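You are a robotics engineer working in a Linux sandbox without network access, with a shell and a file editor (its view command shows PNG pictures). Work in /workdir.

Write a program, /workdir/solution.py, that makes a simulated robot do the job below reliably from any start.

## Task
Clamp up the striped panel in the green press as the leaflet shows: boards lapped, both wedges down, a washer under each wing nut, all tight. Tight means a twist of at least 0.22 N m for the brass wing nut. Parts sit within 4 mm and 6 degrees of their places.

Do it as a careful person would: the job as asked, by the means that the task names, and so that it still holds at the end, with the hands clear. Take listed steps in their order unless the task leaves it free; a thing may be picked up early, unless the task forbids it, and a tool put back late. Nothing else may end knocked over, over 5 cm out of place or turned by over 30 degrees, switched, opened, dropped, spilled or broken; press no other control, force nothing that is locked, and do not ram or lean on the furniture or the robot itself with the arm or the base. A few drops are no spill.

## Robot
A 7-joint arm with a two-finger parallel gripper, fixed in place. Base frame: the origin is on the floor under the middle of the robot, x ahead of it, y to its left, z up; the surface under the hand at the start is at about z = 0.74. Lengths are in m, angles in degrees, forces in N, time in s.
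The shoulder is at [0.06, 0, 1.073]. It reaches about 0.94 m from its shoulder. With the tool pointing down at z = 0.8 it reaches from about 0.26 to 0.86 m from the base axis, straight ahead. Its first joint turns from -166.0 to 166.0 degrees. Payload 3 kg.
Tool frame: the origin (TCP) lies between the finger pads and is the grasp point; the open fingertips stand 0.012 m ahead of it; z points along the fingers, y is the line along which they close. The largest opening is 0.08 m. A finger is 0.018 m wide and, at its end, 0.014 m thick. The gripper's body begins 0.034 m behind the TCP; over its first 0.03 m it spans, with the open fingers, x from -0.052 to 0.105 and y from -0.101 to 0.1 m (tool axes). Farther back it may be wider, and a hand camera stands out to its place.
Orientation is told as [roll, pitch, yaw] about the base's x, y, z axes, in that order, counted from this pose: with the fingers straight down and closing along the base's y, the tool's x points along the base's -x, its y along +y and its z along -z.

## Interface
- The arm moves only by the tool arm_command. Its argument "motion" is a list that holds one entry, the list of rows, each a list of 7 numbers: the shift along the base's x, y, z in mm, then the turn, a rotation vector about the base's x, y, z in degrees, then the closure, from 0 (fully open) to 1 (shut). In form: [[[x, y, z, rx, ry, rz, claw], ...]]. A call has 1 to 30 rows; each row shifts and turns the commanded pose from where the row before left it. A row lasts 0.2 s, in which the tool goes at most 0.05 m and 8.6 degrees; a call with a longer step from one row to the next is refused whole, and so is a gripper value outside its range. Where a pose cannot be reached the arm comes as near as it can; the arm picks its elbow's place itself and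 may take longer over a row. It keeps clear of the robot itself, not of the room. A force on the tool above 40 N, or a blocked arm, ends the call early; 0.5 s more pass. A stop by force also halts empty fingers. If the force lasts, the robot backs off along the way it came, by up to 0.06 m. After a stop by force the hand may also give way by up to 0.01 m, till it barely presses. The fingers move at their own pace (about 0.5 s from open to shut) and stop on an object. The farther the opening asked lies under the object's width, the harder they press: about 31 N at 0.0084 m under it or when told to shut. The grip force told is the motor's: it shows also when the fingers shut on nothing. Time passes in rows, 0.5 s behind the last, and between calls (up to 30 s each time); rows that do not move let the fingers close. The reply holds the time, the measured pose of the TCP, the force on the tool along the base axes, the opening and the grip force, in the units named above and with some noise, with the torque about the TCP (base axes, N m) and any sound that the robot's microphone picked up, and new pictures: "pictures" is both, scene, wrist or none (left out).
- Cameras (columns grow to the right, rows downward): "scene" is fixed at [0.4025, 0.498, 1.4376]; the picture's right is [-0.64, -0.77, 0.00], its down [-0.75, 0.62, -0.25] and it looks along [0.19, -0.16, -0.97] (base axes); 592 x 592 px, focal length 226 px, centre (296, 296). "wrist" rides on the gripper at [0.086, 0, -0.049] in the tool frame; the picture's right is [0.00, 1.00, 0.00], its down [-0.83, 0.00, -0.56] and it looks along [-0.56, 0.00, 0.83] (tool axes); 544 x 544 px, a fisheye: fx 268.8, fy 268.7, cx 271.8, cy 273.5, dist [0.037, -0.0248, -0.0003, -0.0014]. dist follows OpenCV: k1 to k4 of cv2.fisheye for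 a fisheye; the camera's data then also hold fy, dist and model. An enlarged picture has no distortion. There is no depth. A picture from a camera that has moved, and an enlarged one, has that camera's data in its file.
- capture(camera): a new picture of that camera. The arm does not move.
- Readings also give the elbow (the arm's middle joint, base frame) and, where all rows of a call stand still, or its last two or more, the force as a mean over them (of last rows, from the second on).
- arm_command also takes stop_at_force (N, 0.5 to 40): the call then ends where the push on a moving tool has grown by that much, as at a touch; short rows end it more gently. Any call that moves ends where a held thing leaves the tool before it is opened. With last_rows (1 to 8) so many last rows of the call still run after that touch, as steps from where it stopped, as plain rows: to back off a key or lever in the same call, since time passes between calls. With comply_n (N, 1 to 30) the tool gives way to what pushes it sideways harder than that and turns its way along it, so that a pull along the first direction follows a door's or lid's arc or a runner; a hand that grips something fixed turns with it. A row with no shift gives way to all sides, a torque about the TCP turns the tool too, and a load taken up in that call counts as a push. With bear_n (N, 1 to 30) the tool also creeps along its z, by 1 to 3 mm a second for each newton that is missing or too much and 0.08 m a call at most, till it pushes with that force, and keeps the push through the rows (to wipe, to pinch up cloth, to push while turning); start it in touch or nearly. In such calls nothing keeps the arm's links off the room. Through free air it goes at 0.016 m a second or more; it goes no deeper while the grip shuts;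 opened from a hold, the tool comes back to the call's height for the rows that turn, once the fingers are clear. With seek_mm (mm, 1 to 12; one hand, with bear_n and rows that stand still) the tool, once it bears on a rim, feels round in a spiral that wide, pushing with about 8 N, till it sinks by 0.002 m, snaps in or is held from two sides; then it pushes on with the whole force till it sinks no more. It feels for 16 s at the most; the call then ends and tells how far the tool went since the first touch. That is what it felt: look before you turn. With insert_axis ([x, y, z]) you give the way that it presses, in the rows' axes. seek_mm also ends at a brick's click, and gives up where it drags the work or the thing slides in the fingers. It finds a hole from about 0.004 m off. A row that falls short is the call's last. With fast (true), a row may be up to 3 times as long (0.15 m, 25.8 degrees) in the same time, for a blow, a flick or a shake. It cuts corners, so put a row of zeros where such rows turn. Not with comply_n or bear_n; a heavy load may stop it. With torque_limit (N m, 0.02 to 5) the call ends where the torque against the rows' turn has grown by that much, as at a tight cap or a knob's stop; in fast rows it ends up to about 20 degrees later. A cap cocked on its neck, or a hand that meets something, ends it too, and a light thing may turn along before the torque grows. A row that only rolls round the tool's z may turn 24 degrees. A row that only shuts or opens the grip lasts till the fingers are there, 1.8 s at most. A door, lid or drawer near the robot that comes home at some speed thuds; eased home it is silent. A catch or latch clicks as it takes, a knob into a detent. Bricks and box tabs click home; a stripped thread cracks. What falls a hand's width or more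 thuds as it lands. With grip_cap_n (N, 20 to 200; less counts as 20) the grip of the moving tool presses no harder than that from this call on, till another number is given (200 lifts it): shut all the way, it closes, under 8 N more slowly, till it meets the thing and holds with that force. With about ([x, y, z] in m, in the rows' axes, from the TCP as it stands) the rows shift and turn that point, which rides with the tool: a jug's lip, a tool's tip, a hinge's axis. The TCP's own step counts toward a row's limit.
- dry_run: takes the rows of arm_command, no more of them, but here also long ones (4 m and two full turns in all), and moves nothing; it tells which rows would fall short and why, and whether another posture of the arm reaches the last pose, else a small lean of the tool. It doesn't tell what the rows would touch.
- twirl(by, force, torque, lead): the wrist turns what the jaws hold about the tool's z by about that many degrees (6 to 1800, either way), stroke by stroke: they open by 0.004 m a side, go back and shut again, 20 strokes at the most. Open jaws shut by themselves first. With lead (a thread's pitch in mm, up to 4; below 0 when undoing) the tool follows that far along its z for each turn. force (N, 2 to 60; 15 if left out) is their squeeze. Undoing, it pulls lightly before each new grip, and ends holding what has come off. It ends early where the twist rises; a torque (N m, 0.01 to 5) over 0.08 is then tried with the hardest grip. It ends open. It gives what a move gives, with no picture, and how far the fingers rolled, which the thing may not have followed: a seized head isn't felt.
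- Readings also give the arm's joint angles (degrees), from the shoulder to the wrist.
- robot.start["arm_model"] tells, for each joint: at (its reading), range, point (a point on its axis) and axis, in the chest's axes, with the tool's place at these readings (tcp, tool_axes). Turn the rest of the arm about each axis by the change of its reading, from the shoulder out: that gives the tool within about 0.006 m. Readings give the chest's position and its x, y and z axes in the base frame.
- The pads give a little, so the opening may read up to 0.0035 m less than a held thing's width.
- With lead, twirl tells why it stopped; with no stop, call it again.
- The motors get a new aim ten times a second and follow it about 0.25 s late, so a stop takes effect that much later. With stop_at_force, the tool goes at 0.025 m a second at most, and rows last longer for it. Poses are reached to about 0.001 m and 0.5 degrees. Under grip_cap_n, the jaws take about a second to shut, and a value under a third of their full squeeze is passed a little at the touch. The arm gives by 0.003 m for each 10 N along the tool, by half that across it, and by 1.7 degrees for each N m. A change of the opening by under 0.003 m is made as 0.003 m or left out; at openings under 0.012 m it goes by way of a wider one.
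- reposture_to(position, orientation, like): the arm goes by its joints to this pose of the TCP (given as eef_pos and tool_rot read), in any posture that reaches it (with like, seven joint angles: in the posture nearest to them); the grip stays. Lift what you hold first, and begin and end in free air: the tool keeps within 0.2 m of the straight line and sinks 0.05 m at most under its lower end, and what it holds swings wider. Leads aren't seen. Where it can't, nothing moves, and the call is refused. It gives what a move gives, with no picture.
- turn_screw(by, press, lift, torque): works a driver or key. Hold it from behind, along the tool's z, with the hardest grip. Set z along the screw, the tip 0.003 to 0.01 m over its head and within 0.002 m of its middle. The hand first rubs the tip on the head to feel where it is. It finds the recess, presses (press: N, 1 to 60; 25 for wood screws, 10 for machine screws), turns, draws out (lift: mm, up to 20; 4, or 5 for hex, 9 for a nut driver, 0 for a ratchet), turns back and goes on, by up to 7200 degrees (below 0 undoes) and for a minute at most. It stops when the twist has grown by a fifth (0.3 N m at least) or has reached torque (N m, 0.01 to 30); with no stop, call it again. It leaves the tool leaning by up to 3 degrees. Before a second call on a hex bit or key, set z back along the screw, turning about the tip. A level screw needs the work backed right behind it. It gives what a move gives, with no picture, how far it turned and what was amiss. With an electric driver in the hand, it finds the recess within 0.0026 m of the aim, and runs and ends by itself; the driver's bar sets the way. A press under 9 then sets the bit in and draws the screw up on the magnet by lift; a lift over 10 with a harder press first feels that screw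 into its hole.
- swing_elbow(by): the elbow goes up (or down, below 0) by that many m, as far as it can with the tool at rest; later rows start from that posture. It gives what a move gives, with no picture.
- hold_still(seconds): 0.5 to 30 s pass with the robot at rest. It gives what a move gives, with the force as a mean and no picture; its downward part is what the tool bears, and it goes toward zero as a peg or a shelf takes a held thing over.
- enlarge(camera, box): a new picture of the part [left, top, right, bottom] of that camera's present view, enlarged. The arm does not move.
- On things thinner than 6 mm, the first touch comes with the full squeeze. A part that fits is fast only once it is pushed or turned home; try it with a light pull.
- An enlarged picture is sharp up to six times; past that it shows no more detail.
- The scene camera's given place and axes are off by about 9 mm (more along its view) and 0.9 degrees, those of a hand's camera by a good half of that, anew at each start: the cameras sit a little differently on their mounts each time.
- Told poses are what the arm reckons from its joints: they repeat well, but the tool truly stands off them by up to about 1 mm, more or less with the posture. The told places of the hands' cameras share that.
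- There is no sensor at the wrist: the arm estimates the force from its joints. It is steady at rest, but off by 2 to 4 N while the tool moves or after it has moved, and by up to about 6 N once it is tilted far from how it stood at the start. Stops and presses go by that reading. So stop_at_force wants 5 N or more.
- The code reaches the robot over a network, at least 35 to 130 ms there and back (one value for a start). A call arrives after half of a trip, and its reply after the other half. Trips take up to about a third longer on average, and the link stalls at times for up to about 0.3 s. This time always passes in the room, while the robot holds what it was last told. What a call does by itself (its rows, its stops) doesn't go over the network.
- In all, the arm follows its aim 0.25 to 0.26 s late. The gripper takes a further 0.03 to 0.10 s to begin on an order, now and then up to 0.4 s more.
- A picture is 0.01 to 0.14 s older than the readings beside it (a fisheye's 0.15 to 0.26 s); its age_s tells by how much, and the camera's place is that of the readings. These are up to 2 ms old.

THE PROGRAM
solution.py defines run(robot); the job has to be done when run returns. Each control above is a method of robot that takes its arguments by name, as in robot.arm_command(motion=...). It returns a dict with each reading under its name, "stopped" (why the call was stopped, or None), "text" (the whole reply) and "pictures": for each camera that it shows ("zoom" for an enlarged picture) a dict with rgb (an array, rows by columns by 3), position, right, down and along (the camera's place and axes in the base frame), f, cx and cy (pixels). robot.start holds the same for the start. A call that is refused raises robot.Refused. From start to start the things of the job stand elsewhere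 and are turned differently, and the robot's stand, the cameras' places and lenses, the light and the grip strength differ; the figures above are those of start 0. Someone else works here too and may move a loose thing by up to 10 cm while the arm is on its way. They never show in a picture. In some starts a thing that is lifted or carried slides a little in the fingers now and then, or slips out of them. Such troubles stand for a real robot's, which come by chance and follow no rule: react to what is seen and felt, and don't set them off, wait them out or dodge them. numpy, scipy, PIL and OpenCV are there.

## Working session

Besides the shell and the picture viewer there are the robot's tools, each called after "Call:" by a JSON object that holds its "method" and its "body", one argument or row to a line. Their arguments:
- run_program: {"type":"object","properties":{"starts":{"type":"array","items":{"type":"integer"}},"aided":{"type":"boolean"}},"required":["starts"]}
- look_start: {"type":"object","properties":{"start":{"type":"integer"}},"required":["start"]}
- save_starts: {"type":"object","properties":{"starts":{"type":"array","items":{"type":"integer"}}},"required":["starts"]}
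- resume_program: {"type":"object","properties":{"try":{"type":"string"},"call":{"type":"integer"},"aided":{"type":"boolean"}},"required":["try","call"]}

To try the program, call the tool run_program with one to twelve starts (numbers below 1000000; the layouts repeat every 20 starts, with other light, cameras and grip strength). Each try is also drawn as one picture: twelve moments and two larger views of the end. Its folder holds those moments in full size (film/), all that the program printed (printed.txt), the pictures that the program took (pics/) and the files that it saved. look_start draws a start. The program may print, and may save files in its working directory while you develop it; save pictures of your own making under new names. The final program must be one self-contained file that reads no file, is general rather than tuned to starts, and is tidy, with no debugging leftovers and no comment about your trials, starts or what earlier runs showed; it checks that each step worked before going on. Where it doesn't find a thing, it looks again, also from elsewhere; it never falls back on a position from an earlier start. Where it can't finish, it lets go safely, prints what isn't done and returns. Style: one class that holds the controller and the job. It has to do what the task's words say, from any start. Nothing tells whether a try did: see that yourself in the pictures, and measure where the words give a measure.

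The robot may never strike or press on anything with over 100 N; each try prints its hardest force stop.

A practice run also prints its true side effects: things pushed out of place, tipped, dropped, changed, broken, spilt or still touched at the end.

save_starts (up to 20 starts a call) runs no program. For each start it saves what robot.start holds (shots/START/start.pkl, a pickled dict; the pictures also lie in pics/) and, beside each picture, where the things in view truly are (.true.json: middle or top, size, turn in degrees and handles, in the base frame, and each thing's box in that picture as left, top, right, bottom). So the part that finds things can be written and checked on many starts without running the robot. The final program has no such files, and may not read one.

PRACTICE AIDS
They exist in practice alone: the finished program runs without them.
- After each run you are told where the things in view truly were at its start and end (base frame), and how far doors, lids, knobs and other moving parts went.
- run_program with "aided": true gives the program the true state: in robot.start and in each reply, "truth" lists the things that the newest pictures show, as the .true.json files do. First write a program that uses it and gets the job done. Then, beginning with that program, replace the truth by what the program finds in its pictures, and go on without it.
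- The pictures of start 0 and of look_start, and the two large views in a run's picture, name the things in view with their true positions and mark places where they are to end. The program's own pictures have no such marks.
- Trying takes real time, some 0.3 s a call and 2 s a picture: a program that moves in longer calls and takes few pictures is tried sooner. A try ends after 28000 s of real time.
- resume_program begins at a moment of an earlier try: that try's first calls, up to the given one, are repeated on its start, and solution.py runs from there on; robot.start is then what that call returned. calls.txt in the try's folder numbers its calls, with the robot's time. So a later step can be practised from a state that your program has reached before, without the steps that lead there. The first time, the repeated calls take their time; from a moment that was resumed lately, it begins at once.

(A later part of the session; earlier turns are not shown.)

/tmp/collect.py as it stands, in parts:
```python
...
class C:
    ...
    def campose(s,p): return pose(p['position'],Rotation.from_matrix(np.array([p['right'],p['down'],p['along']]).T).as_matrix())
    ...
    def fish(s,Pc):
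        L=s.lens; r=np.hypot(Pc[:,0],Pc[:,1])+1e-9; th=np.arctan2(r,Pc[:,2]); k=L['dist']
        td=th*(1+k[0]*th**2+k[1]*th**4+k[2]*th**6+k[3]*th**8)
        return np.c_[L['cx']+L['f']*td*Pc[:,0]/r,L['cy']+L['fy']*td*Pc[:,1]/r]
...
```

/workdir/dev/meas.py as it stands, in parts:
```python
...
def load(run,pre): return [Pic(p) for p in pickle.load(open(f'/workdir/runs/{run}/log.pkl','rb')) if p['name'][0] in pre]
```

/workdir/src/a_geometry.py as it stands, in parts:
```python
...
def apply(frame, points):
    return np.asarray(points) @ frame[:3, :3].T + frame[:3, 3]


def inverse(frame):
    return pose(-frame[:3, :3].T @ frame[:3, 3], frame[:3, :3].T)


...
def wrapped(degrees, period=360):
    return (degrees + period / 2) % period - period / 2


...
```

```bash
cd /workdir && cat /tmp/collect.py && cat dev/meas.py && cat dev/mont.py && ls runs
```

```text
import pickle
class C:
    def __init__(s,robot):
        s.robot=robot; st=robot.start; s.now=st; s.claw=0.; s.aim=s.tool(); s.log=[]
        m={k:np.array(v) for k,v in st['arm_model'].items()}; m['axis']=unit(m['axis'])
        m['tool']=pose(m['tcp'],Rotation.from_matrix(m['tool_axes'].T).as_matrix()); s.model=m
        s.chest=pose(st['chest position'])
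        w=st['pictures']['wrist']; s.lens=w; s.mount=inverse(s.aim)@s.campose(w)
    def campose(s,p): return pose(p['position'],Rotation.from_matrix(np.array([p['right'],p['down'],p['along']]).T).as_matrix())
    def tool(s): return pose(s.now['eef_pos'],Rotation.from_euler('xyz',s.now['tool_rot'],degrees=True).as_matrix()@FINGERS_DOWN)
    def ik(s,T): return solve_joints(s.model,inverse(s.chest)@T)
    def split(s,T):
        sw=rotation_between(-UP,T[:3,2]); az=heading(T[:3,3]-[.06,0,0])
        return Rotation.from_matrix(sw).as_rotvec(), az+45+wrapped(heading(-(sw.T@T[:3,0]))-az-45)
    def move(s,T,extra=0):
        (a,ya),(b,yb)=s.split(s.aim),s.split(T); d=T[:3,3]-s.aim[:3,3]
        n=int(max(1,np.ceil(np.linalg.norm(d)/.04),np.ceil((abs(yb-ya)+np.degrees(np.linalg.norm(b-a)))/8)))
        Rs=[Rotation.from_rotvec(a+(b-a)*k/n).as_matrix()@tool_axes(ya+(yb-ya)*k/n) for k in range(n+1)]
        rows=[[*(d/n*1000),*Rotation.from_matrix(q@p.T).as_rotvec(degrees=True),s.claw] for p,q in zip(Rs,Rs[1:])]+[[0]*6+[s.claw]]*(1+extra)
        for i in range(0,len(rows),30): s.now=s.robot.arm_command(motion=[np.array(rows[i:i+30]).tolist()])
        s.aim=T; e=inverse(T)@s.tool()
        if np.linalg.norm(e[:3,3])>.002 or s.now['stopped']: print('off',e[:3,3],s.now['text'])
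    def tidy(s):
        q=s.ik(s.aim); dq=np.abs(q-s.now['joint angles']).max()
        if dq>20:
            t=s.now['time_s']; q0=s.now['joint angles']
            s.now=s.robot.reposture_to(position=s.aim[:3,3].tolist(),orientation=Rotation.from_matrix(s.aim[:3,:3]@FINGERS_DOWN).as_euler('xyz',degrees=True).tolist(),like=q.tolist())
            print('rep',q0,q.round(0),s.now['joint angles'],round(s.now['time_s']-t,1))
    def fish(s,Pc):
        L=s.lens; r=np.hypot(Pc[:,0],Pc[:,1])+1e-9; th=np.arctan2(r,Pc[:,2]); k=L['dist']
        td=th*(1+k[0]*th**2+k[1]*th**4+k[2]*th**6+k[3]*th**8)
        return np.c_[L['cx']+L['f']*td*Pc[:,0]/r,L['cy']+L['fy']*td*Pc[:,1]/r]
    def pic(s,name,P=None,box=None):
        if box is None:
            u=s.fish(apply(inverse(s.tool()@s.mount),P)); lo=np.clip(u.min(0),40,504); hi=np.clip(u.max(0),40,504); box=[*lo,*hi]
        p=dict(s.robot.enlarge(camera='wrist',box=[int(b) for b in box])['pictures']['zoom']); p.update(name=name,box=box,opening=s.now['gripper_width'],q=s.now['joint angles'],tcp=s.now['eef_pos'],rot=s.now['tool_rot']); s.log.append(p)
    def aimcam(s,target,cam,yaw,pitches):
        for pitch in pitches:
            R=tool_axes(yaw,pitch); T=pose(cam-R@s.mount[:3,3],R)
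            if s.ik(T) is not None: s.move(T); return True
        print('unreachable',cam); return False
def find_press(s,pics):
    g=np.mgrid[-0.9:0.9:0.004,-0.9:0.9:0.004].reshape(2,-1).T; P=np.c_[g,np.full(len(g),.758)]; best=None
    for name,p in pics.items():
        Pc=apply(inverse(s.campose(p)),P)
        u=s.fish(Pc) if 'dist' in p else Pc[:,:2]/np.maximum(Pc[:,2:],1e-3)*p['f']+[p['cx'],p['cy']]
        u=u.reshape(450,450,2).astype(np.float32); im=cv2.remap(p['rgb'],u[...,0],u[...,1],cv2.INTER_LINEAR).astype(np.float32)
        m=((im[...,1]-np.maximum(im[...,0],im[...,2]))>0.06*im[...,1]+2).astype(np.uint8)
        m=cv2.morphologyEx(m,cv2.MORPH_CLOSE,np.ones((7,7),np.uint8))
        for c in cv2.findContours(m,cv2.RETR_EXTERNAL,cv2.CHAIN_APPROX_NONE)[0]:
            (cy,cx),(a,b),ang=cv2.minAreaRect(c)
            if a<b: a,b,ang=b,a,ang+90
            err=abs(a*4-310)+abs(b*4-190)
            if best is None or err<best[0]: best=(err,name,cx*.004-.9,cy*.004-.9,90-ang)
    return best
def run(robot):
    s=C(robot); b=find_press(s,robot.start['pictures']); print(b)
    c=np.array([b[2],b[3],.758]); az=heading(c); yaw=az+wrapped(b[4]+90-az,180)
    F=pose(c,turn(UP,yaw-90))
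    ring=lambda c,r:c+lathe([(r,0)])
    corners=apply(F,block((-175,175),(-115,115),(0,60))*MM)
    for k,(off,dy,pit) in enumerate((((0,-.06,.34),0,[20,10,0]),((-.12,-.15,.28),0,[0]),((.12,-.15,.28),0,[0]),((.19,0,.28),90,[0,-10]),((-.16,-.1,.28),-60,[0]))):
        s.aimcam(c,apply(F,off),yaw+dy,pit)
        if k==0: s.tidy()
        s.pic(f'P{k}',corners)
    s.move(pose(apply(F,(0,-.1,.12)),tool_axes(yaw)))
    for cl in(0,.5,1):
        s.claw=cl; s.move(s.aim,3); w=(1-cl)*105+65
        s.pic(f'F{cl}',box=[272-w,370-w*.6,272+w,470])
    s.claw=0; s.move(shifted(s.aim,[0,0,.1]))
    for side,nm in((-1,'B'),(1,'C')):
        t=apply(F,(side*.36,-.06,-.005)); az=heading(t); G=pose(t,turn(UP,az))
        for k,off in enumerate(((-.06,0,.37),(-.1,.15,.34),(-.1,-.15,.34))):
            s.aimcam(t,apply(G,off),az,[20,10,0,-10,-20])
            if k==0: s.tidy()
            s.pic(f'{nm}{k}',ring(t,.25))
    pickle.dump((s.log,F,s.mount,robot.start.get('truth')),open('log.pkl','wb'))
import numpy as np, cv2, pickle
from scipy.spatial import ConvexHull
from scipy.spatial.transform import Rotation as Rot
from scipy.optimize import least_squares
def rv(w): return Rot.from_rotvec(w).as_matrix()
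def box(x0,x1,y0,y1,z0,z1,c=0):
    if not c: return np.array([[x,y,z] for x in(x0,x1) for y in(y0,y1) for z in(z0,z1)],float)
    P=[]
    for x,sx in((x0,1),(x1,-1)):
        for y,sy in((y0,1),(y1,-1)):
            for z,sz in((z0,1),(z1,-1)):
                P+=[[x,y+sy*c,z+sz*c],[x+sx*c,y,z+sz*c],[x+sx*c,y+sy*c,z]]
    return np.array(P,float)
def lathe(prof,x=0,y=0,n=24):
    a=np.arange(n)*2*np.pi/n
    return np.vstack([np.c_[x+r*np.cos(a),y+r*np.sin(a),np.full(n,z)] for r,z in prof])
def topo(V):
    h=ConvexHull(V); eq=h.equations; E=[]
    for i,s in enumerate(h.simplices):
        for k,j in enumerate(h.neighbors[i]):
            if j>i and eq[i,:3]@eq[j,:3]<0.99999:
                a,b=np.delete(s,k); E.append((a,b,i,j))
    return eq,np.array(E)
class Pic:
    def __init__(s,p):
        s.p=p; s.rgb=p['rgb']; s.name=p.get('name')
        R=np.array([p['right'],p['down'],p['along']],float).T; u,_,vt=np.linalg.svd(R); s.R0=u@vt; s.c0=np.array(p['position'],float)
        f=np.sqrt(cv2.GaussianBlur(s.rgb.astype(np.float32),(0,0),0.7)+4)
        s.feat=np.dstack([f.mean(2)*0.7,(f[...,0]-f[...,2])*1.5,(f[...,1]-f[...,0]*.5-f[...,2]*.5)*2.5])
    def cam(s,he): return s.c0+s.R0@he[:3],s.R0@rv(he[3:6])
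    def proj(s,P,he):
        c,R=s.cam(he); q=(P-c)@R
        return q[:,:2]/q[:,2:]*s.p['f']+[s.p['cx']-.5,s.p['cy']-.5]
    def ray(s,u,he):
        c,R=s.cam(he); d=R@np.array([(u[0]+.5-s.p['cx'])/s.p['f'],(u[1]+.5-s.p['cy'])/s.p['f'],1]); return c,d
    def plane(s,u,z,he):
        c,d=s.ray(u,he); return c+d*(z-c[2])/d[2]
def hidden(P,c,eqs,shr=1e-4):
    out=np.zeros(len(P),bool); d=c-P; L=np.linalg.norm(d,axis=1,keepdims=True); d=d/L
    for eq in eqs:
        a=P@eq[:,:3].T+eq[:,3]+shr; b=d@eq[:,:3].T
        with np.errstate(all='ignore'): t=-a/b
        t0=np.where(b<0,t,-1e9).max(1); t1=np.where(b>0,t,1e9).min(1)
        out|=(np.maximum(t0,0)<t1)
    return out
def samples(pieces,pic,he,step,crease=(),curves=()):
    c,R=pic.cam(he); T=[topo(V) for V in pieces]; S=[]; off=0; ALL=np.vstack(pieces)
    for k,(V,(eq,E)) in enumerate(zip(pieces,T)):
        fr=eq[:,:3]@c+eq[:,3]>0
        use=fr[E[:,2]]!=fr[E[:,3]]
        if k in crease: use|=fr[E[:,2]]&((eq[E[:,2],:3]*eq[E[:,3],:3]).sum(1)<0.8)
        L=[]
        if k in curves: L=[(a,(a+1)%(len(V)//2),.5) for a in range(len(V)//2)]
        else:
          for a,b,_,_ in E[use]:
            l=np.linalg.norm(V[a]-V[b]); n=int(l/step+0.75)
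            L+=[(a,b,(i+.5)/n) for i in range(n)]
        if L:
            L=np.array(L); a,b=L[:,0].astype(int),L[:,1].astype(int); P=V[a]+(V[b]-V[a])*L[:,2:]
            ok=~hidden(P,c,[t[0] for j,t in enumerate(T) if j!=k and j not in curves])
            if k not in curves:
              for j,t in enumerate(T):
                if j!=k and j not in curves and j!=0*-1+samples.ground: ok&=(P@t[0][:,:3].T+t[0][:,3]).max(1)>3e-4
            S.append((L+[off,off,0])[ok])
        off+=len(V)
    S=np.vstack(S); a,b=S[:,0].astype(int),S[:,1].astype(int)
    u=pic.proj(ALL[a]+(ALL[b]-ALL[a])*S[:,2:],he); t=pic.proj(ALL[b],he)-pic.proj(ALL[a],he); t/=np.linalg.norm(t,axis=1,keepdims=True)
    ok=(u>6).all(1)&(u<537).all(1)
    return a[ok],b[ok],S[ok,2:],u[ok],np.c_[-t[:,1],t[:,0]][ok]
samples.ground=-1
def search(pic,u,n,r):
    k=np.arange(-r-1,r+1.01,0.5); t=np.c_[n[:,1],-n[:,0]]; pr=0
    for o in(-1.5,0,1.5):
        m=(u[:,None]+n[:,None]*k[None,:,None]+o*t[:,None]).astype(np.float32)
        pr=pr+cv2.remap(pic.feat,m[...,0],m[...,1],cv2.INTER_LINEAR,borderMode=cv2.BORDER_REPLICATE)/3
    g=np.linalg.norm(pr[:,2:]-pr[:,:-2],axis=2); k=k[1:-1]
    pk=(g[:,1:-1]>=g[:,2:])&(g[:,1:-1]>=g[:,:-2])
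    sc=np.where(pk,g[:,1:-1]*np.exp(-.5*(k[1:-1]/r*1.3)**2),0); j=sc.argmax(1)+1; i=np.arange(len(u))
    a,b,c=g[i,j-1],g[i,j],g[i,j+1]; d=k[j]+.5*.5*(a-c)/np.minimum(a-2*b+c,-1e-6)
    return d,np.where(sc.max(1)>0,b,0)
def fit(model,par,free,pics,he,radii,step=0.003,fithe=False,crease=(),curves=(),show=None,slack=0):
    par=dict(par); he=he.copy(); sl=np.zeros((len(pics),6))
    for r in radii:
        pcs=model(par); O=[]
        for i,p in enumerate(pics):
            a,b,f,u,n=samples(pcs,p,he+sl[i],step,crease,curves); d,g=search(p,u,n,r); ok=g>0.25
            O.append((a[ok],b[ok],f[ok],(u+n*d[:,None])[ok],n[ok],np.minimum(g[ok],1)))
        def unpack(x):
            q=dict(par)
            for k,v in zip(free,x): q[k]=par[k]+v
            h=he+x[len(free):len(free)+6]*1e-3 if fithe else he
            s=sl+x[-6*len(pics):].reshape(-1,6)*1e-3 if slack else sl
            return q,h,s
        def res(x):
            q,h,s=unpack(x); V=np.vstack(model(q))
            return np.concatenate([((p.proj(V[a]+(V[b]-V[a])*f,h+si)-u)*n).sum(1)*w for p,si,(a,b,f,u,n,w) in zip(pics,s,O)]+[x*0.02,np.tile((s*1e3/[1,1,1,2,2,2]).ravel()*slack/10,100)])
        x=least_squares(res,np.zeros(len(free)+6*fithe+(6*len(pics) if slack else 0)),loss='cauchy',f_scale=max(0.5,r/5),max_nfev=12).x
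        e=res(x)[:sum(len(o[0]) for o in O)]; par,he,sl=unpack(x)
        print('r',r,'med',np.median(abs(e)).round(3),len(e))
    print({k:round(float(par[k]),2) for k in free}); print('he',(he*1e3).round(2).tolist())
    if slack: print("slack",abs(sl*1e3).max(0).round(2))
    if show: draw(model(par),pics,he,sl,step,crease,curves,show)
    return par,he
def draw(pcs,pics,he,sl,step,crease,curves,name,cols=3):
    ims=[]
    for i,p in enumerate(pics):
        im=p.rgb[...,::-1].copy(); u=samples(pcs,p,he+sl[i],step/2,crease,curves)[3]
        for q in u: cv2.circle(im,tuple((q*16).round().astype(int)),12,(255,0,255),-1,cv2.LINE_AA,4)
        ims.append(im)
    while len(ims)%cols: ims.append(ims[0]*0)
    cv2.imwrite(name,np.vstack([np.hstack(ims[i:i+cols]) for i in range(0,len(ims),cols)]))
def place(pcs,q):
    R=Rot.from_euler('xyz',[q.get('rx',0),q.get('ry',0),q['yaw']],degrees=True).as_matrix()
    return [(V@R.T+[q['x'],q['y'],q['z']])*1e-3 for V in pcs]
def load(run,pre): return [Pic(p) for p in pickle.load(open(f'/workdir/runs/{run}/log.pkl','rb')) if p['name'][0] in pre]
import sys,glob,os
from PIL import Image
# usage: mont.py out cols files...
out,cols=sys.argv[1],int(sys.argv[2]); fs=sys.argv[3:]
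ims=[Image.open(f).convert('RGB') for f in fs]
sc=float(os.environ.get('SC',1))
if sc!=1: ims=[i.resize((int(i.width*sc),int(i.height*sc)),Image.LANCZOS) for i in ims]
w=max(i.width for i in ims); h=max(i.height for i in ims)
m=Image.new('RGB',(w*cols,h*((len(ims)+cols-1)//cols)))
for k,i in enumerate(ims): m.paste(i,((k%cols)*w,(k//cols)*h))
m.save(out)
002_start0
003_start0
004_start0
005_start1
005_start10
005_start11
005_start12
005_start2
005_start3
005_start4
005_start5
005_start6
005_start7
005_start8
005_start9
007_start0
008_start0
```

View /workdir/start0/pics/000_scene.png

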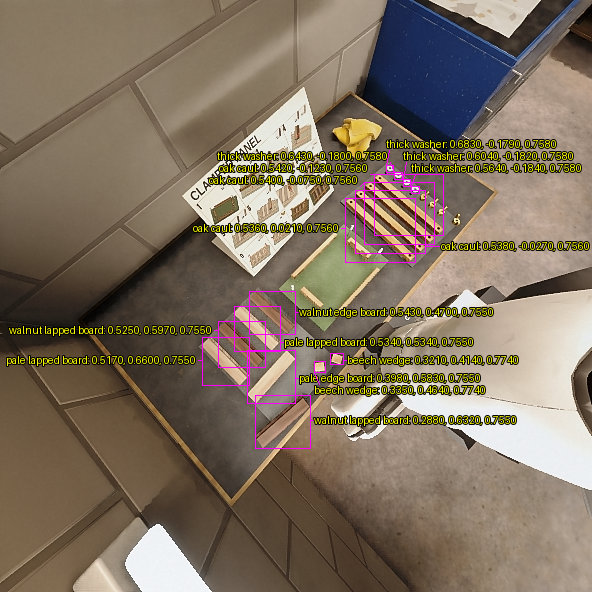

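```bash
cd /workdir && ls shots/0 shots/0/pics; cat shots/0/pics/*scene*.true.json | head -c 2500; python3 dev/mont.py /tmp/a.png 3 shots/0/pics/*wrist.png shots/2/pics/*wrist.png shots/4/pics/*wrist.png shots/11/pics/*wrist.png shots/11/pics/*scene.png shots/4/pics/*scene.png
```

```text
shots/0:
pics
start.pkl

shots/0/pics:
000_scene.json
000_scene.png
000_scene.true.json
000_wrist.json
000_wrist.png
000_wrist.true.json
{"time_s": 0.0, "things": [{"name": "walnut edge board", "centre": [0.543, 0.47, 0.755], "size": [0.036, 0.16, 0.014], "yaw": -82.0, "tilt": 0, "foot_top_z": [0.748, 0.762], "box": [249, 291, 295, 334]}, {"name": "pale lapped board", "centre": [0.517, 0.66, 0.755], "size": [0.036, 0.16, 0.014], "yaw": -82.0, "tilt": 0, "foot_top_z": [0.748, 0.762], "box": [202, 337, 249, 385]}, {"name": "walnut lapped board", "centre": [0.288, 0.632, 0.755], "size": [0.036, 0.16, 0.014], "yaw": -1.0, "tilt": 0, "foot_top_z": [0.748, 0.762], "box": [255, 395, 310, 448]}, {"name": "pale lapped board", "centre": [0.534, 0.534, 0.755], "size": [0.036, 0.16, 0.014], "yaw": -82.0, "tilt": 0, "foot_top_z": [0.748, 0.762], "box": [234, 306, 280, 351]}, {"name": "walnut lapped board", "centre": [0.525, 0.597, 0.755], "size": [0.036, 0.16, 0.014], "yaw": -82.0, "tilt": 0, "foot_top_z": [0.748, 0.762], "box": [218, 321, 265, 367]}, {"name": "pale edge board", "centre": [0.398, 0.583, 0.755], "size": [0.036, 0.16, 0.014], "yaw": 8.0, "tilt": 0, "foot_top_z": [0.748, 0.762], "box": [247, 350, 295, 403]}, {"name": "beech wedge", "centre": [0.335, 0.464, 0.774], "size": [0.025, 0.022, 0.052], "yaw": -123.0, "tilt": 0, "foot_top_z": [0.748, 0.8], "box": [314, 361, 325, 372]}, {"name": "beech wedge", "centre": [0.321, 0.414, 0.774], "size": [0.025, 0.022, 0.052], "yaw": 31.0, "tilt":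 0, "foot_top_z": [0.748, 0.8], "box": [330, 353, 343, 364]}, {"name": "oak caul", "centre": [0.536, 0.021, 0.756], "size": [0.29, 0.022, 0.016], "yaw": 2.0, "tilt": 0, "foot_top_z": [0.748, 0.764], "box": [345, 198, 415, 262]}, {"name": "thick washer", "centre": [0.564, -0.184, 0.758], "size": [0.024, 0.024, 0.004], "yaw": -88.0, "tilt": 0, "foot_top_z": [0.756, 0.76], "box": [411, 186, 419, 193]}, {"name": "oak caul", "centre": [0.538, -0.027, 0.756], "size": [0.29, 0.022, 0.016], "yaw": 2.0, "tilt": 0, "foot_top_z": [0.748, 0.764], "box": [355, 190, 425, 253]}, {"name": "thick washer", "centre": [0.604, -0.182, 0.758], "size": [0.024, 0.024, 0.004], "yaw": -88.0, "tilt": 0, "foot_top_z": [0.756, 0.76], "box": [403, 179, 410, 186]}, {"name": "oak caul", "centre": [0.54, -0.075, 0.756], "size": [0.29, 0.022, 0.016], "yaw": 2.0, "tilt": 0, "foot_top_z": [0.748, 0.764], "box": [364, 182, 434, 244]}, {"name": "thick washer", "centre": [0.643, -0.18, 0.758], "size": [0.024, 0.024, 0.004], "yaw": -88.0, "tilt": 0, "foot_top_z": [0.756, 0.76], "box": [394, 172, 402, 179]}, {"name": "oak caul", "centre": [0.542, -0.1
```

View /tmp/a.png

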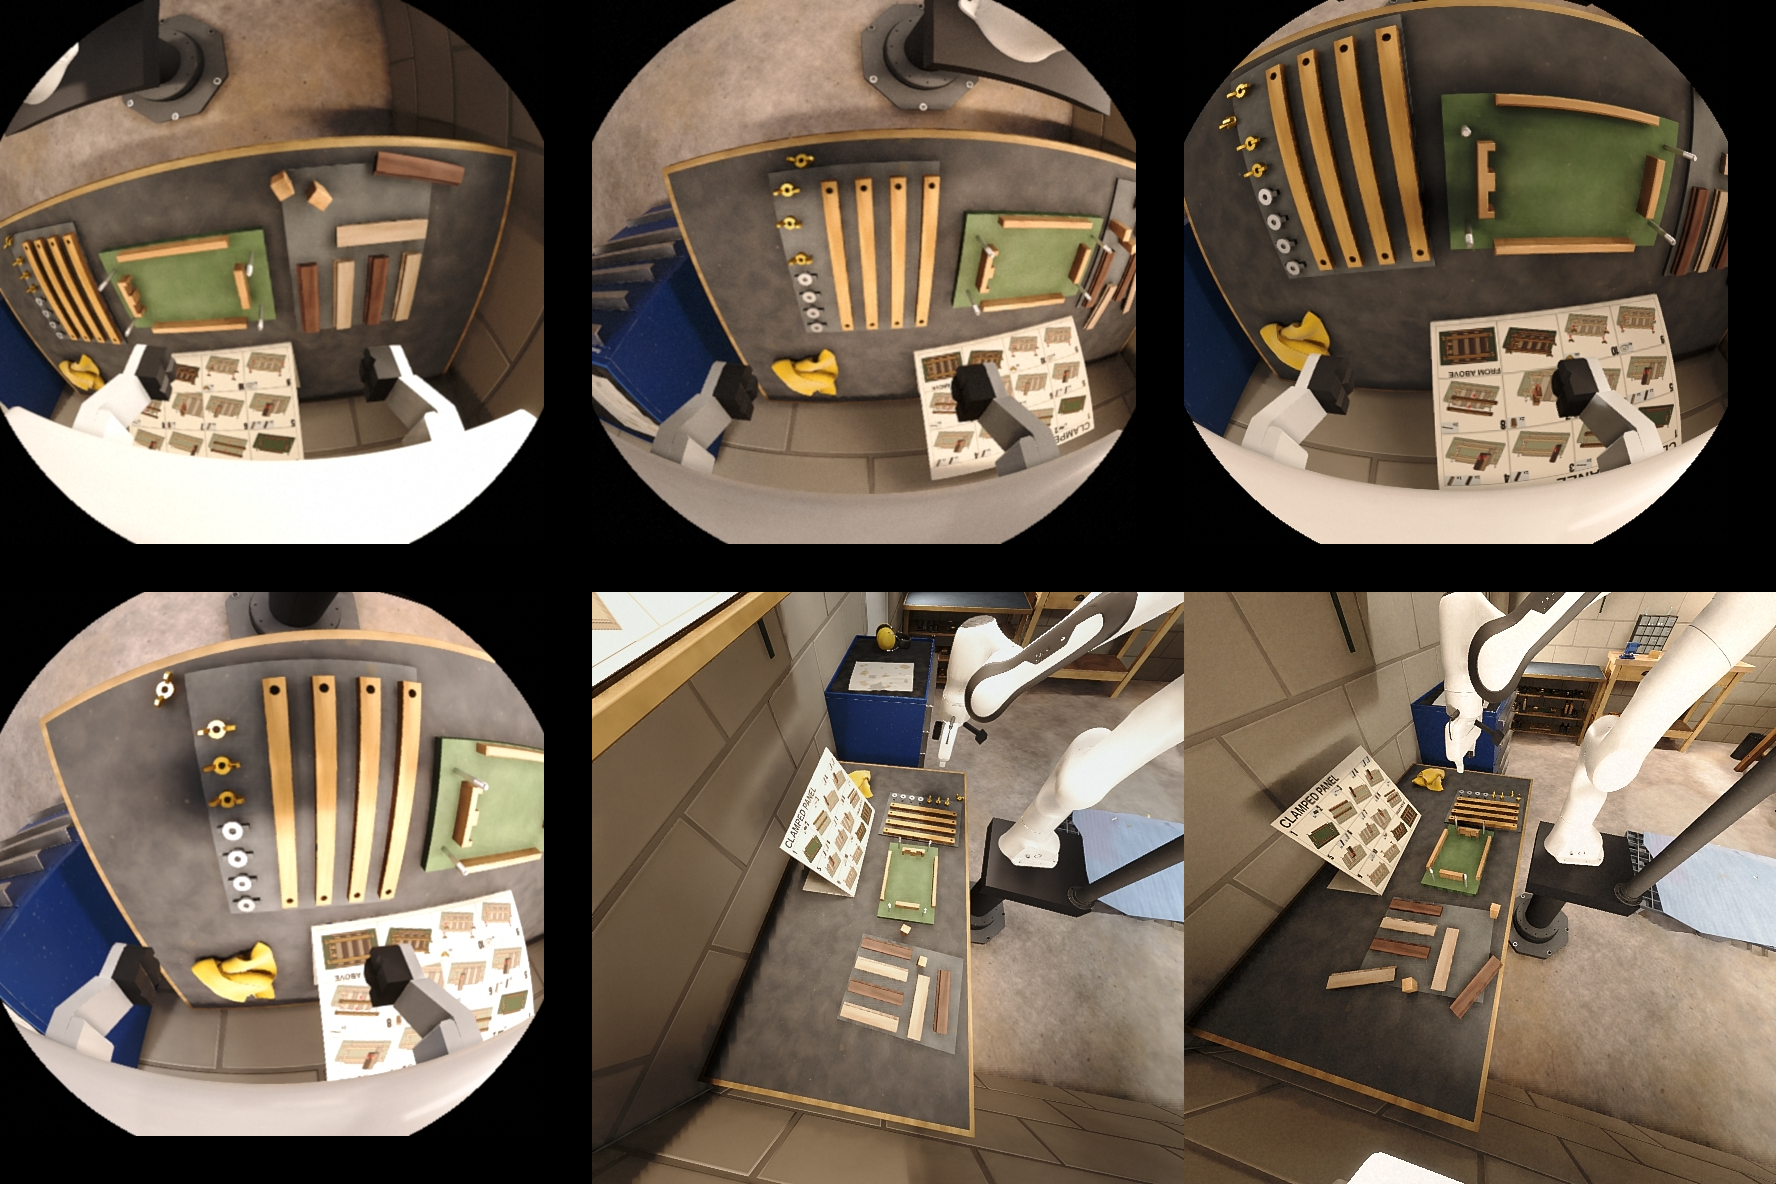

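```bash
cd /workdir && cat > /tmp/t1.py <<'E'
import sys,pickle,glob
sys.path.insert(0,'src')
from a_geometry import *
exec(open('/tmp/collect.py').read())
class R: pass
def greens(im):
    f=np.log(cv2.GaussianBlur(im,(0,0),1)+6)
    return f[...,1]-0.7*f[...,0]-0.3*f[...,2]
for k in list(range(20))+[21,26,27,33,46,1001]:
    r=R(); r.start=pickle.load(open(f'shots/{k}/start.pkl','rb')); s=C(r); out=[]
    for name,p in r.start['pictures'].items():
        g=np.mgrid[-0.9:0.9:0.004,-0.9:0.9:0.004].reshape(2,-1).T; P=np.c_[g,np.full(len(g),.758)]
        Pc=apply(inverse(s.campose(p)),P)
        u=s.fish(Pc) if 'dist' in p else Pc[:,:2]/np.maximum(Pc[:,2:],1e-3)*p['f']+[p['cx'],p['cy']]
        u=u.reshape(450,450,2).astype(np.float32); im=cv2.remap(p['rgb'],u[...,0],u[...,1],cv2.INTER_LINEAR).astype(np.float32)
        gm=greens(im); f=np.log(cv2.GaussianBlur(im,(0,0),1)+6)
        m=((gm>0.09)&(f[...,1]>f[...,2]+.1)&(f[...,1]>f[...,0]-.05)).astype(np.uint8)
        m=cv2.morphologyEx(m,cv2.MORPH_CLOSE,np.ones((7,7),np.uint8)); best=(999,)
        for c in cv2.findContours(m,cv2.RETR_EXTERNAL,cv2.CHAIN_APPROX_NONE)[0]:
            (cy,cx),(a,b),ang=cv2.minAreaRect(c)
            if a<b: a,b,ang=b,a,ang+90
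            err=abs(a*4-310)+abs(b*4-190)
            mm=np.zeros_like(m); cv2.drawContours(mm,[c],0,1,-1)
            if err<best[0]: best=(round(err),name,round(cx*.004-.9,3),round(cy*.004-.9,3),round(wrapped(90-ang,180)),np.median(im[mm>0],0).round().tolist(),round(float(np.median(gm[mm>0])),2))
        out.append(best)
    print(k,*out)
E
python3 /tmp/t1.py
```

```text
0 (3, 'scene', 0.516, 0.249, -83, [146.0, 152.0, 107.0], 0.13) (4, 'wrist', 0.505, 0.243, -83, [124.0, 129.0, 77.0], 0.17)
1 (17, 'scene', 0.453, 0.2, -85, [85.0, 94.0, 55.0], 0.21) (14, 'wrist', 0.447, 0.222, -86, [91.0, 92.0, 50.0], 0.17)
2 (11, 'scene', 0.478, 0.097, -88, [162.0, 171.0, 117.0], 0.14) (1, 'wrist', 0.465, 0.088, -86, [153.0, 153.0, 99.0], 0.12)
3 (32, 'scene', 0.474, 0.119, -85, [65.0, 74.0, 43.0], 0.23) (21, 'wrist', 0.477, 0.118, -84, [66.0, 80.0, 49.0], 0.25)
4 (6, 'scene', 0.428, 0.188, -87, [105.0, 111.0, 65.0], 0.19) (12, 'wrist', 0.422, 0.182, -87, [82.0, 87.0, 48.0], 0.2)
5 (52, 'scene', 0.486, 0.238, -90, [108.0, 117.0, 73.0], 0.18) (12, 'wrist', 0.472, 0.206, -90, [85.0, 95.0, 60.0], 0.2)
6 (12, 'scene', 0.479, 0.059, 83, [124.0, 136.0, 95.0], 0.16) (11, 'wrist', 0.48, 0.078, 83, [55.0, 63.0, 37.0], 0.22)
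7 (25, 'scene', 0.398, 0.261, -77, [129.0, 142.0, 98.0], 0.18) (29, 'wrist', 0.411, 0.254, -78, [79.0, 94.0, 61.0], 0.24)
8 (13, 'scene', 0.221, 0.504, -39, [123.0, 139.0, 95.0], 0.18) (16, 'wrist', 0.208, 0.506, -37, [82.0, 92.0, 54.0], 0.22)
9 (17, 'scene', 0.478, 0.236, -79, [154.0, 172.0, 127.0], 0.16) (27, 'wrist', 0.485, 0.234, -77, [96.0, 113.0, 76.0], 0.21)
10 (13, 'scene', 0.338, 0.426, -44, [126.0, 134.0, 89.0], 0.16) (7, 'wrist', 0.334, 0.431, -44, [99.0, 104.0, 63.0], 0.16)
11 (10, 'scene', 0.43, 0.268, -82, [162.0, 169.0, 120.0], 0.12) (24, 'wrist', 0.428, 0.263, -81, [193.0, 199.0, 150.0], 0.1)
12 (3, 'scene', 0.484, 0.334, -57, [158.0, 162.0, 110.0], 0.13) (17, 'wrist', 0.491, 0.387, -57, [81.0, 87.0, 50.0], 0.2)
13 (33, 'scene', 0.48, 0.079, 89, [145.0, 152.0, 98.0], 0.16) (4, 'wrist', 0.472, 0.072, -90, [106.0, 112.0, 63.0], 0.19)
14 (34, 'scene', 0.46, 0.204, -82, [115.0, 131.0, 93.0], 0.17) (9, 'wrist', 0.453, 0.198, -82, [36.0, 42.0, 26.0], 0.2)
15 (6, 'scene', 0.294, 0.463, -53, [164.0, 176.0, 126.0], 0.15) (23, 'wrist', 0.282, 0.443, -52, [85.0, 93.0, 54.0], 0.2)
16 (11, 'scene', 0.424, 0.267, -81, [121.0, 131.0, 86.0], 0.17) (17, 'wrist', 0.42, 0.263, -81, [126.0, 137.0, 92.0], 0.17)
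17 (2, 'scene', 0.422, -0.188, 45, [138.0, 141.0, 89.0], 0.14) (2, 'wrist', 0.427, -0.197, 44, [148.0, 156.0, 101.0], 0.16)
18 (1, 'scene', 0.333, 0.409, -50, [115.0, 125.0, 85.0], 0.16) (11, 'wrist', 0.332, 0.405, -50, [51.0, 60.0, 39.0], 0.23)
19 (24, 'scene', 0.432, 0.153, -84, [96.0, 96.0, 56.0], 0.15) (25, 'wrist', 0.412, 0.167, -84, [108.0, 117.0, 72.0], 0.19)
21 (22, 'scene', 0.445, 0.235, -85, [118.0, 125.0, 85.0], 0.15) (5, 'wrist', 0.444, 0.213, -85, [118.0, 129.0, 88.0], 0.16)
26 (18, 'scene', 0.482, 0.079, 82, [151.0, 159.0, 109.0], 0.15) (21, 'wrist', 0.483, 0.084, 84, [118.0, 126.0, 83.0], 0.16)
27 (13, 'scene', 0.406, 0.272, -76, [80.0, 86.0, 49.0], 0.2) (1, 'wrist', 0.404, 0.253, -77, [77.0, 88.0, 53.0], 0.22)
33 (8, 'scene', 0.464, 0.05, -90, [135.0, 139.0, 89.0], 0.13) (8, 'wrist', 0.472, 0.082, -90, [89.0, 95.0, 55.0], 0.19)
46 (31, 'scene', 0.508, 0.087, 83, [101.0, 108.0, 65.0], 0.19) (13, 'wrist', 0.486, 0.077, 83, [120.0, 128.0, 84.0], 0.16)
1001 (8, 'scene', 0.447, 0.212, -86, [148.0, 153.0, 102.0], 0.14) (14, 'wrist', 0.44, 0.196, -86, [124.0, 133.0, 85.0], 0.17)
```

```bash
cd /workdir && python3 - <<'E'
s=open('/tmp/collect.py').read()
s=s.replace("m=((im[...,1]-np.maximum(im[...,0],im[...,2]))>0.06*im[...,1]+2).astype(np.uint8)","f=np.log(cv2.GaussianBlur(im,(0,0),1)+6); m=((f@[-.7,1,-.3]>0.075)&(f[...,1]>f[...,2]+.1)&(f[...,1]>f[...,0]-.05)).astype(np.uint8)")
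open('/tmp/collect.py','w').write(s)
E
cp /tmp/collect.py dev/collect.py; cat src/a_geometry.py /tmp/collect.py > solution.py
```

```text
(no output)
```

Call:
{"method": "run_program", "body": {
  "starts": [0,1,2,3]
}}

```text
start 0: the program ran to its end; ended at 42 s after 31 calls; force stops 0; side effects: none; picture: runs/009_start0/film.png
truly, at the start (base frame, m): walnut edge board middle [0.543, 0.47, 0.755], turned -82.0 degrees; pale lapped board middle [0.517, 0.66, 0.755], turned -82.0 degrees; walnut lapped board middle [0.288, 0.632, 0.755], turned -1.0 degrees; pale lapped board middle [0.534, 0.534, 0.755], turned -82.0 degrees; walnut lapped board middle [0.525, 0.597, 0.755], turned -82.0 degrees; pale edge board middle [0.398, 0.583, 0.755], turned 8.0 degrees; beech wedge middle [0.335, 0.464, 0.774], turned -123.0 degrees; beech wedge middle [0.321, 0.414, 0.774], turned 31.0 degrees; oak caul middle [0.536, 0.021, 0.756], turned 2.0 degrees; thick washer middle [0.564, -0.184, 0.758], turned -88.0 degrees; oak caul middle [0.538, -0.027, 0.756], turned 2.0 degrees; thick washer middle [0.604, -0.182, 0.758], turned -88.0 degrees; oak caul middle [0.54, -0.075, 0.756], turned 2.0 degrees; thick washer middle [0.643, -0.18, 0.758], turned -88.0 degrees; oak caul middle [0.542, -0.123, 0.756], turned 2.0 degrees; thick washer middle [0.683, -0.179, 0.758], turned -88.0 degrees
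truly, at the end (base frame, m): walnut edge board middle [0.543, 0.47, 0.755], turned -82.0 degrees; pale lapped board middle [0.517, 0.66, 0.755], turned -82.0 degrees; walnut lapped board middle [0.288, 0.632, 0.755], turned -1.0 degrees; pale lapped board middle [0.534, 0.534, 0.755], turned -82.0 degrees; walnut lapped board middle [0.525, 0.597, 0.755], turned -82.0 degrees; pale edge board middle [0.398, 0.583, 0.755], turned 8.0 degrees; beech wedge middle [0.335, 0.464, 0.774], turned -123.0 degrees; beech wedge middle [0.321, 0.414, 0.774], turned 31.0 degrees; oak caul middle [0.536, 0.021, 0.756], turned 2.0 degrees; thick washer middle [0.564, -0.184, 0.758], turned -88.0 degrees; oak caul middle [0.538, -0.027, 0.756], turned 2.0 degrees; thick washer middle [0.604, -0.182, 0.758], turned -88.0 degrees; oak caul middle [0.54, -0.075, 0.756], turned 2.0 degrees; thick washer middle [0.643, -0.18, 0.758], turned -88.0 degrees; oak caul middle [0.542, -0.123, 0.756], turned 2.0 degrees; thick washer middle [0.683, -0.179, 0.758], turned -88.0 degrees
 allow a turn about the tool's z of: [90.0, -230.0]
chest position: [0.0, 0.0001, 1.073]
chest axes: [[1.0, 0.0, 0.0], [0.0, 1.0, 0.0], [0.0, 0.0, 1.0]]
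off [ 0.00198539 -0.00054646  0.0003    ] time_s: 24.0
eef_pos: [0.404, 0.2299, 0.8777]
tool_rot: [0.0, -0.3, 7.2]
force: [1.2, 0.1, 1.2]
mean force: [1.09, 0.05, 1.13]
ft_torque: [0.04, 0.3, 0.11]
gripper_width: 0.0
gripper_force: 24.4
joint angles: [30.5, -0.8, 3.3, 154.0, -0.2, 26.5, 26.8]
elbow: [0.125, 0.044, 1.3901]
joints allow a turn about the tool's z of: [90.0, -230.0]
chest position: [0.0, 0.0001, 1.073]
chest axes: [[1.0, 0.0, 0.0], [0.0, 1.0, 0.0], [0.0, 0.0, 1.0]]
off [ 0.00225926 -0.00111654 -0.0002    ] time_s: 25.5
eef_pos: [0.4038, 0.2293, 0.9782]
tool_rot: [-0.3, -0.1, 7.2]
force: [-0.3, -0.5, 0.2]
ft_torque: [0.07, 0.05, -0.12]
gripper_width: 0.08
gripper_force: 0.0
joint angles: [34.4, -15.2, -0.6, 150.5, -0.6, 44.8, 27.1]
elbow: [0.058, -0.003, 1.3998]
joints allow a turn about the tool's z of: [100.0, -280.0]
chest position: [0.0, 0.0001, 1.073]
chest axes: [[1.0, 0.0, 0.0], [0.0, 1.0, 0.0], [0.0, 0.0, 1.0]]
off [0.00205227 0.00146628 0.00087227] time_s: 30.3
eef_pos: [0.2534, 0.6456, 1.0168]
tool_rot: [0.0, 19.9, 55.9]
force: [-0.2, 0.1, 0.0]
ft_torque: [-0.06, -0.07, -0.02]
gripper_width: 0.08
gripper_force: 0.1
joint angles: [60.2, 41.1, 18.0, 65.3, -5.0, 93.9, 20.5]
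elbow: [0.171, 0.244, 1.2589]
joints allow a turn about the tool's z of: [110.0, -240.0]
chest position: [0.0, 0.0001, 1.073]
chest axes: [[1.0, 0.0001, 0.0], [-0.0001, 1.0, 0.0], [0.0, 0.0, 1.0]]
off [ 0.00075986 -0.00251783 -0.00023664] time_s: 37.2
eef_pos: [0.4932, -0.1248, 1.0474]
tool_rot: [0.0, 20.1, -13.6]
force: [-0.1, 0.4, -1.0]
ft_torque: [0.19, 0.03, 0.0]
gripper_width: 0.08
gripper_force: 0.0
joint angles: [2.1, -3.2, -17.6, 123.1, -1.5, 80.1, -1.1]
elbow: [0.1222, -0.0231, 1.393]
joints allow a turn about the tool's z of: [120.0, -200.0]
chest position: [0.0, 0.0001, 1.073]
chest axes: [[1.0, -0.0001, 0.0], [0.0001, 1.0, 0.0], [0.0, 0.0, 1.0]]
off [ 0.00065906 -0.00218494 -0.00016691] time_s: 41.5
eef_pos: [0.4185, -0.2605, 1.0173]
tool_rot: [0.0, 20.1, -13.6]
force: [0.1, 0.6, -0.2]
ft_torque: [0.01, 0.0, 0.18]
gripper_width: 0.08
gripper_force: 0.1
joint angles: [-2.8, -3.8, -30.1, 128.2, -8.6, 74.4, -15.2]
elbow: [0.108, -0.0441, 1.393]
joints allow a turn about the tool's z of: [130.0, -190.0]
chest position: [0.0, 0.0001, 1.073]
chest axes: [[1.0, -0.0001, 0.0], [0.0001, 1.0, 0.0], [0.0, 0.0, 1.0]]

start 1: the program ran to its end; ended at 46 s after 32 calls; force stops 0; side effects: none; picture: runs/009_start1/film.png
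truly, at the start (base frame, m): walnut edge board middle [0.494, 0.459, 0.755], turned -85.0 degrees; pale lapped board middle [0.479, 0.651, 0.755], turned -85.0 degrees; walnut lapped board middle [0.272, 0.636, 0.755], turned 3.0 degrees; pale lapped board middle [0.489, 0.523, 0.755], turned -85.0 degrees; walnut lapped board middle [0.484, 0.587, 0.755], turned -85.0 degrees; pale edge board middle [0.351, 0.614, 0.755], turned 4.0 degrees; beech wedge middle [0.382, 0.427, 0.774], turned -24.0 degrees; beech wedge middle [0.3, 0.362, 0.752], turned -104.0 degrees; oak caul middle [0.461, 0.021, 0.756], turned 6.0 degrees; thick washer middle [0.479, -0.196, 0.758], turned -86.0 degrees; oak caul middle [0.539, -0.025, 0.756], turned 3.0 degrees; thick washer middle [0.518, -0.193, 0.758], turned -86.0 degrees; oak caul middle [0.451, -0.088, 0.756], turned 4.0 degrees; thick washer middle [0.558, -0.191, 0.758], turned -86.0 degrees; oak caul middle [0.455, -0.136, 0.756], turned 4.0 degrees; thick washer middle [0.597, -0.188, 0.758], turned -86.0 degrees
truly, at the end (base frame, m): walnut edge board middle [0.494, 0.459, 0.755], turned -85.0 degrees; pale lapped board middle [0.479, 0.651, 0.755], turned -85.0 degrees; walnut lapped board middle [0.272, 0.636, 0.755], turned 3.0 degrees; pale lapped board middle [0.489, 0.523, 0.755], turned -85.0 degrees; walnut lapped board middle [0.484, 0.587, 0.755], turned -85.0 degrees; pale edge board middle [0.351, 0.614, 0.755], turned 4.0 degrees; beech wedge middle [0.382, 0.427, 0.774], turned -24.0 degrees; beech wedge middle [0.3, 0.362, 0.752], turned -104.0 degrees; oak caul middle [0.461, 0.021, 0.756], turned 6.0 degrees; thick washer middle [0.479, -0.196, 0.758], turned -86.0 degrees; oak caul middle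 [0.539, -0.025, 0.756], turned 3.0 degrees; thick washer middle [0.518, -0.193, 0.758], turned -86.0 degrees; oak caul middle [0.451, -0.088, 0.756], turned 4.0 degrees; thick washer middle [0.558, -0.191, 0.758], turned -86.0 degrees; oak caul middle [0.455, -0.136, 0.756], turned 4.0 degrees; thick washer middle [0.597, -0.188, 0.758], turned -86.0 degrees
(15.673812866210938, 'wrist', 0.44721191406250005, 0.22200085449218754, -85.66769409179688)
rep [42.5, 38.2, 29.5, 68.8, -13.8, 97.1, 12.2] [62. 35.  0. 69.  1. 96.  4.] [62.7, 35.2, -0.8, 68.7, 1.6, 96.1, 3.7] 1.7
rep [19.7, -18.3, -38.6, 135.1, -10.3, 79.7, 7.1] [-21. -14.  -0. 135.  -1.  79.  -2.] [-21.1, -14.3, -0.2, 135.6, -0.8, 78.5, -2.2] 2.1

start 2: the program ran to its end; ended at 43 s after 33 calls; force stops 0; side effects: none; picture: runs/009_start2/film.png
truly, at the start (base frame, m): walnut edge board middle [0.514, 0.323, 0.755], turned -85.0 degrees; pale lapped board middle [0.556, 0.524, 0.755], turned 111.0 degrees; walnut lapped board middle [0.305, 0.437, 0.755], turned 5.0 degrees; pale lapped board middle [0.607, 0.395, 0.754], turned -83.0 degrees; walnut lapped board middle [0.503, 0.451, 0.755], turned -85.0 degrees; pale edge board middle [0.36, 0.474, 0.755], turned -170.0 degrees; beech wedge middle [0.375, 0.297, 0.774], turned -174.0 degrees; beech wedge middle [0.403, 0.352, 0.774], turned -68.0 degrees; oak caul middle [0.471, -0.118, 0.756], turned 4.0 degrees; thick washer middle [0.503, -0.323, 0.758], turned -86.0 degrees; oak caul middle [0.474, -0.166, 0.756], turned 4.0 degrees; thick washer middle [0.543, -0.32, 0.758], turned -86.0 degrees; oak caul middle [0.477, -0.214, 0.756], turned 4.0 degrees; thick washer middle [0.582, -0.318, 0.758], turned -86.0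 degrees; oak caul middle [0.48, -0.262, 0.756], turned 4.0 degrees; thick washer middle [0.622, -0.315, 0.758], turned -86.0 degrees
truly, at the end (base frame, m): walnut edge board middle [0.514, 0.323, 0.755], turned -85.0 degrees; pale lapped board middle [0.556, 0.524, 0.755], turned 111.0 degrees; pale lapped board middle [0.607, 0.395, 0.754], turned -83.0 degrees; walnut lapped board middle [0.503, 0.451, 0.755], turned -85.0 degrees; beech wedge middle [0.375, 0.297, 0.774], turned -174.0 degrees; oak caul middle [0.471, -0.118, 0.756], turned 4.0 degrees; thick washer middle [0.503, -0.323, 0.758], turned -86.0 degrees; oak caul middle [0.474, -0.166, 0.756], turned 4.0 degrees; thick washer middle [0.543, -0.32, 0.758], turned -86.0 degrees; oak caul middle [0.477, -0.214, 0.756], turned 4.0 degrees; thick washer middle [0.582, -0.318, 0.758], turned -86.0 degrees; oak caul middle [0.48, -0.262, 0.756], turned 4.0 degrees; thick washer middle [0.622, -0.315, 0.758], turned -86.0 degrees; brass wing nut middle [0.346, -0.333, 0.759], turned -86.0 degrees; brass wing nut middle [0.304, -0.309, 0.754], turned 90.0 degrees; brass wing nut middle [0.399, -0.335, 0.759], turned 85.0 degrees
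(4.7707366943359375, 'wrist', 0.46507958984375, 0.0881868286132812, -86.53176879882812)
rep [-11.7, -7.4, 22.2, 131.6, 5.1, 75.3, 4.1] [ 11.  -7.   0. 132.   3.  75.   6.] [7.6, -7.1, 3.4, 131.9, 3.0, 75.1, 6.0] 1.4
rep [34.4, 15.2, 21.2, 100.8, -3.3, 84.7, 7.5] [ 53.  14.   0. 101.   1.  85.   4.] [51.7, 14.5, 1.8, 100.4, 1.0, 85.4, 4.0] 1.3
rep [4.9, -1.6, -41.0, 121.0, -2.1, 80.1, -2.6] [-36.  -1.  -0. 121.  -1.  80.  -3.] [-17.3, -1.3, -18.9, 121.1, -1.6, 80.0, -3.0] 2.0

start 3: the program ran to its end; ended at 44 s after 31 calls; force stops 0; side effects: none; picture: runs/009_start3/film.png
truly, at the start (base frame, m): walnut edge board middle [0.525, 0.332, 0.755], turned -87.0 degrees; pale lapped board middle [0.506, 0.557, 0.754], turned 97.0 degrees; walnut lapped board middle [0.286, 0.435, 0.755], turned 15.0 degrees; pale lapped board middle [0.521, 0.396, 0.755], turned -87.0 degrees; walnut lapped board middle [0.518, 0.46, 0.755], turned -87.0 degrees; pale edge board middle [0.39, 0.456, 0.755], turned 3.0 degrees; beech wedge middle [0.397, 0.328, 0.774], turned -87.0 degrees; beech wedge middle [0.358, 0.316, 0.774], turned 115.0 degrees; oak caul middle [0.5, -0.11, 0.756], turned 4.0 degrees; thick washer middle [0.534, -0.314, 0.758], turned -86.0 degrees; oak caul middle [0.503, -0.158, 0.756], turned 4.0 degrees; thick washer middle [0.574, -0.311, 0.758], turned -86.0 degrees; oak caul middle [0.507, -0.206, 0.756], turned 4.0 degrees; thick washer middle [0.613, -0.308, 0.758], turned -86.0 degrees; oak caul middle [0.51, -0.254, 0.756], turned 4.0 degrees; thick washer middle [0.652, -0.306, 0.758], turned -86.0 degrees
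truly, at the end (base frame, m): walnut edge board middle [0.525, 0.332, 0.755], turned -87.0 degrees; pale lapped board middle [0.506, 0.557, 0.754], turned 97.0 degrees; walnut lapped board middle [0.286, 0.435, 0.755], turned 15.0 degrees; pale lapped board middle [0.521, 0.396, 0.755], turned -87.0 degrees; walnut lapped board middle [0.518, 0.46, 0.755], turned -87.0 degrees; pale edge board middle [0.39, 0.456, 0.755], turned 3.0 degrees; beech wedge middle [0.397, 0.328, 0.774], turned -87.0 degrees; beech wedge middle [0.358, 0.316, 0.774], turned 115.0 degrees; oak caul middle [0.5, -0.11, 0.756], turned 4.0 degrees; thick washer middle [0.534, -0.314, 0.758], turned -86.0 degrees; oak caul middle [0.503, -0.158, 0.756], turned 4.0 degrees; thick washer middle [0.574, -0.311, 0.758], turned -86.0 degrees; oak caul middle [0.507, -0.206, 0.756], turned 4.0 degrees; oak caul middle [0.51, -0.254, 0.756], turned 4.0 degrees; brass wing nut middle [0.377, -0.325, 0.759], turned -86.0 degrees; brass wing nut middle [0.416, -0.322, 0.759], turned -86.0 degrees
(23.413665771484375, 'wrist', 0.47657641601562506, 0.11709411621093746, -84.0938491821289)
rep [10.1, 0.2, -41.8, 119.4, -0.9, 80.7, -2.9] [-32.  -0.  -0. 120.  -1.  80.  -3.] [10.2, 0.1, -41.8, 119.4, -1.0, 80.6, -2.9] 2.1
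```

```bash
cd /workdir && sed -i "s/if np.linalg.norm(e\[:3,3\])>.002 or s.now\['stopped'\]: print('off',e\[:3,3\],s.now\['text'\])/if np.linalg.norm(e[:3,3])>.005 or s.now['stopped']: print('off',e[:3,3],s.now['stopped'])/; s/print('rep',q0.*/pass/; s/; print(b)$//" dev/collect.py && cat src/a_geometry.py dev/collect.py > solution.py
```

```text
(no output)
```

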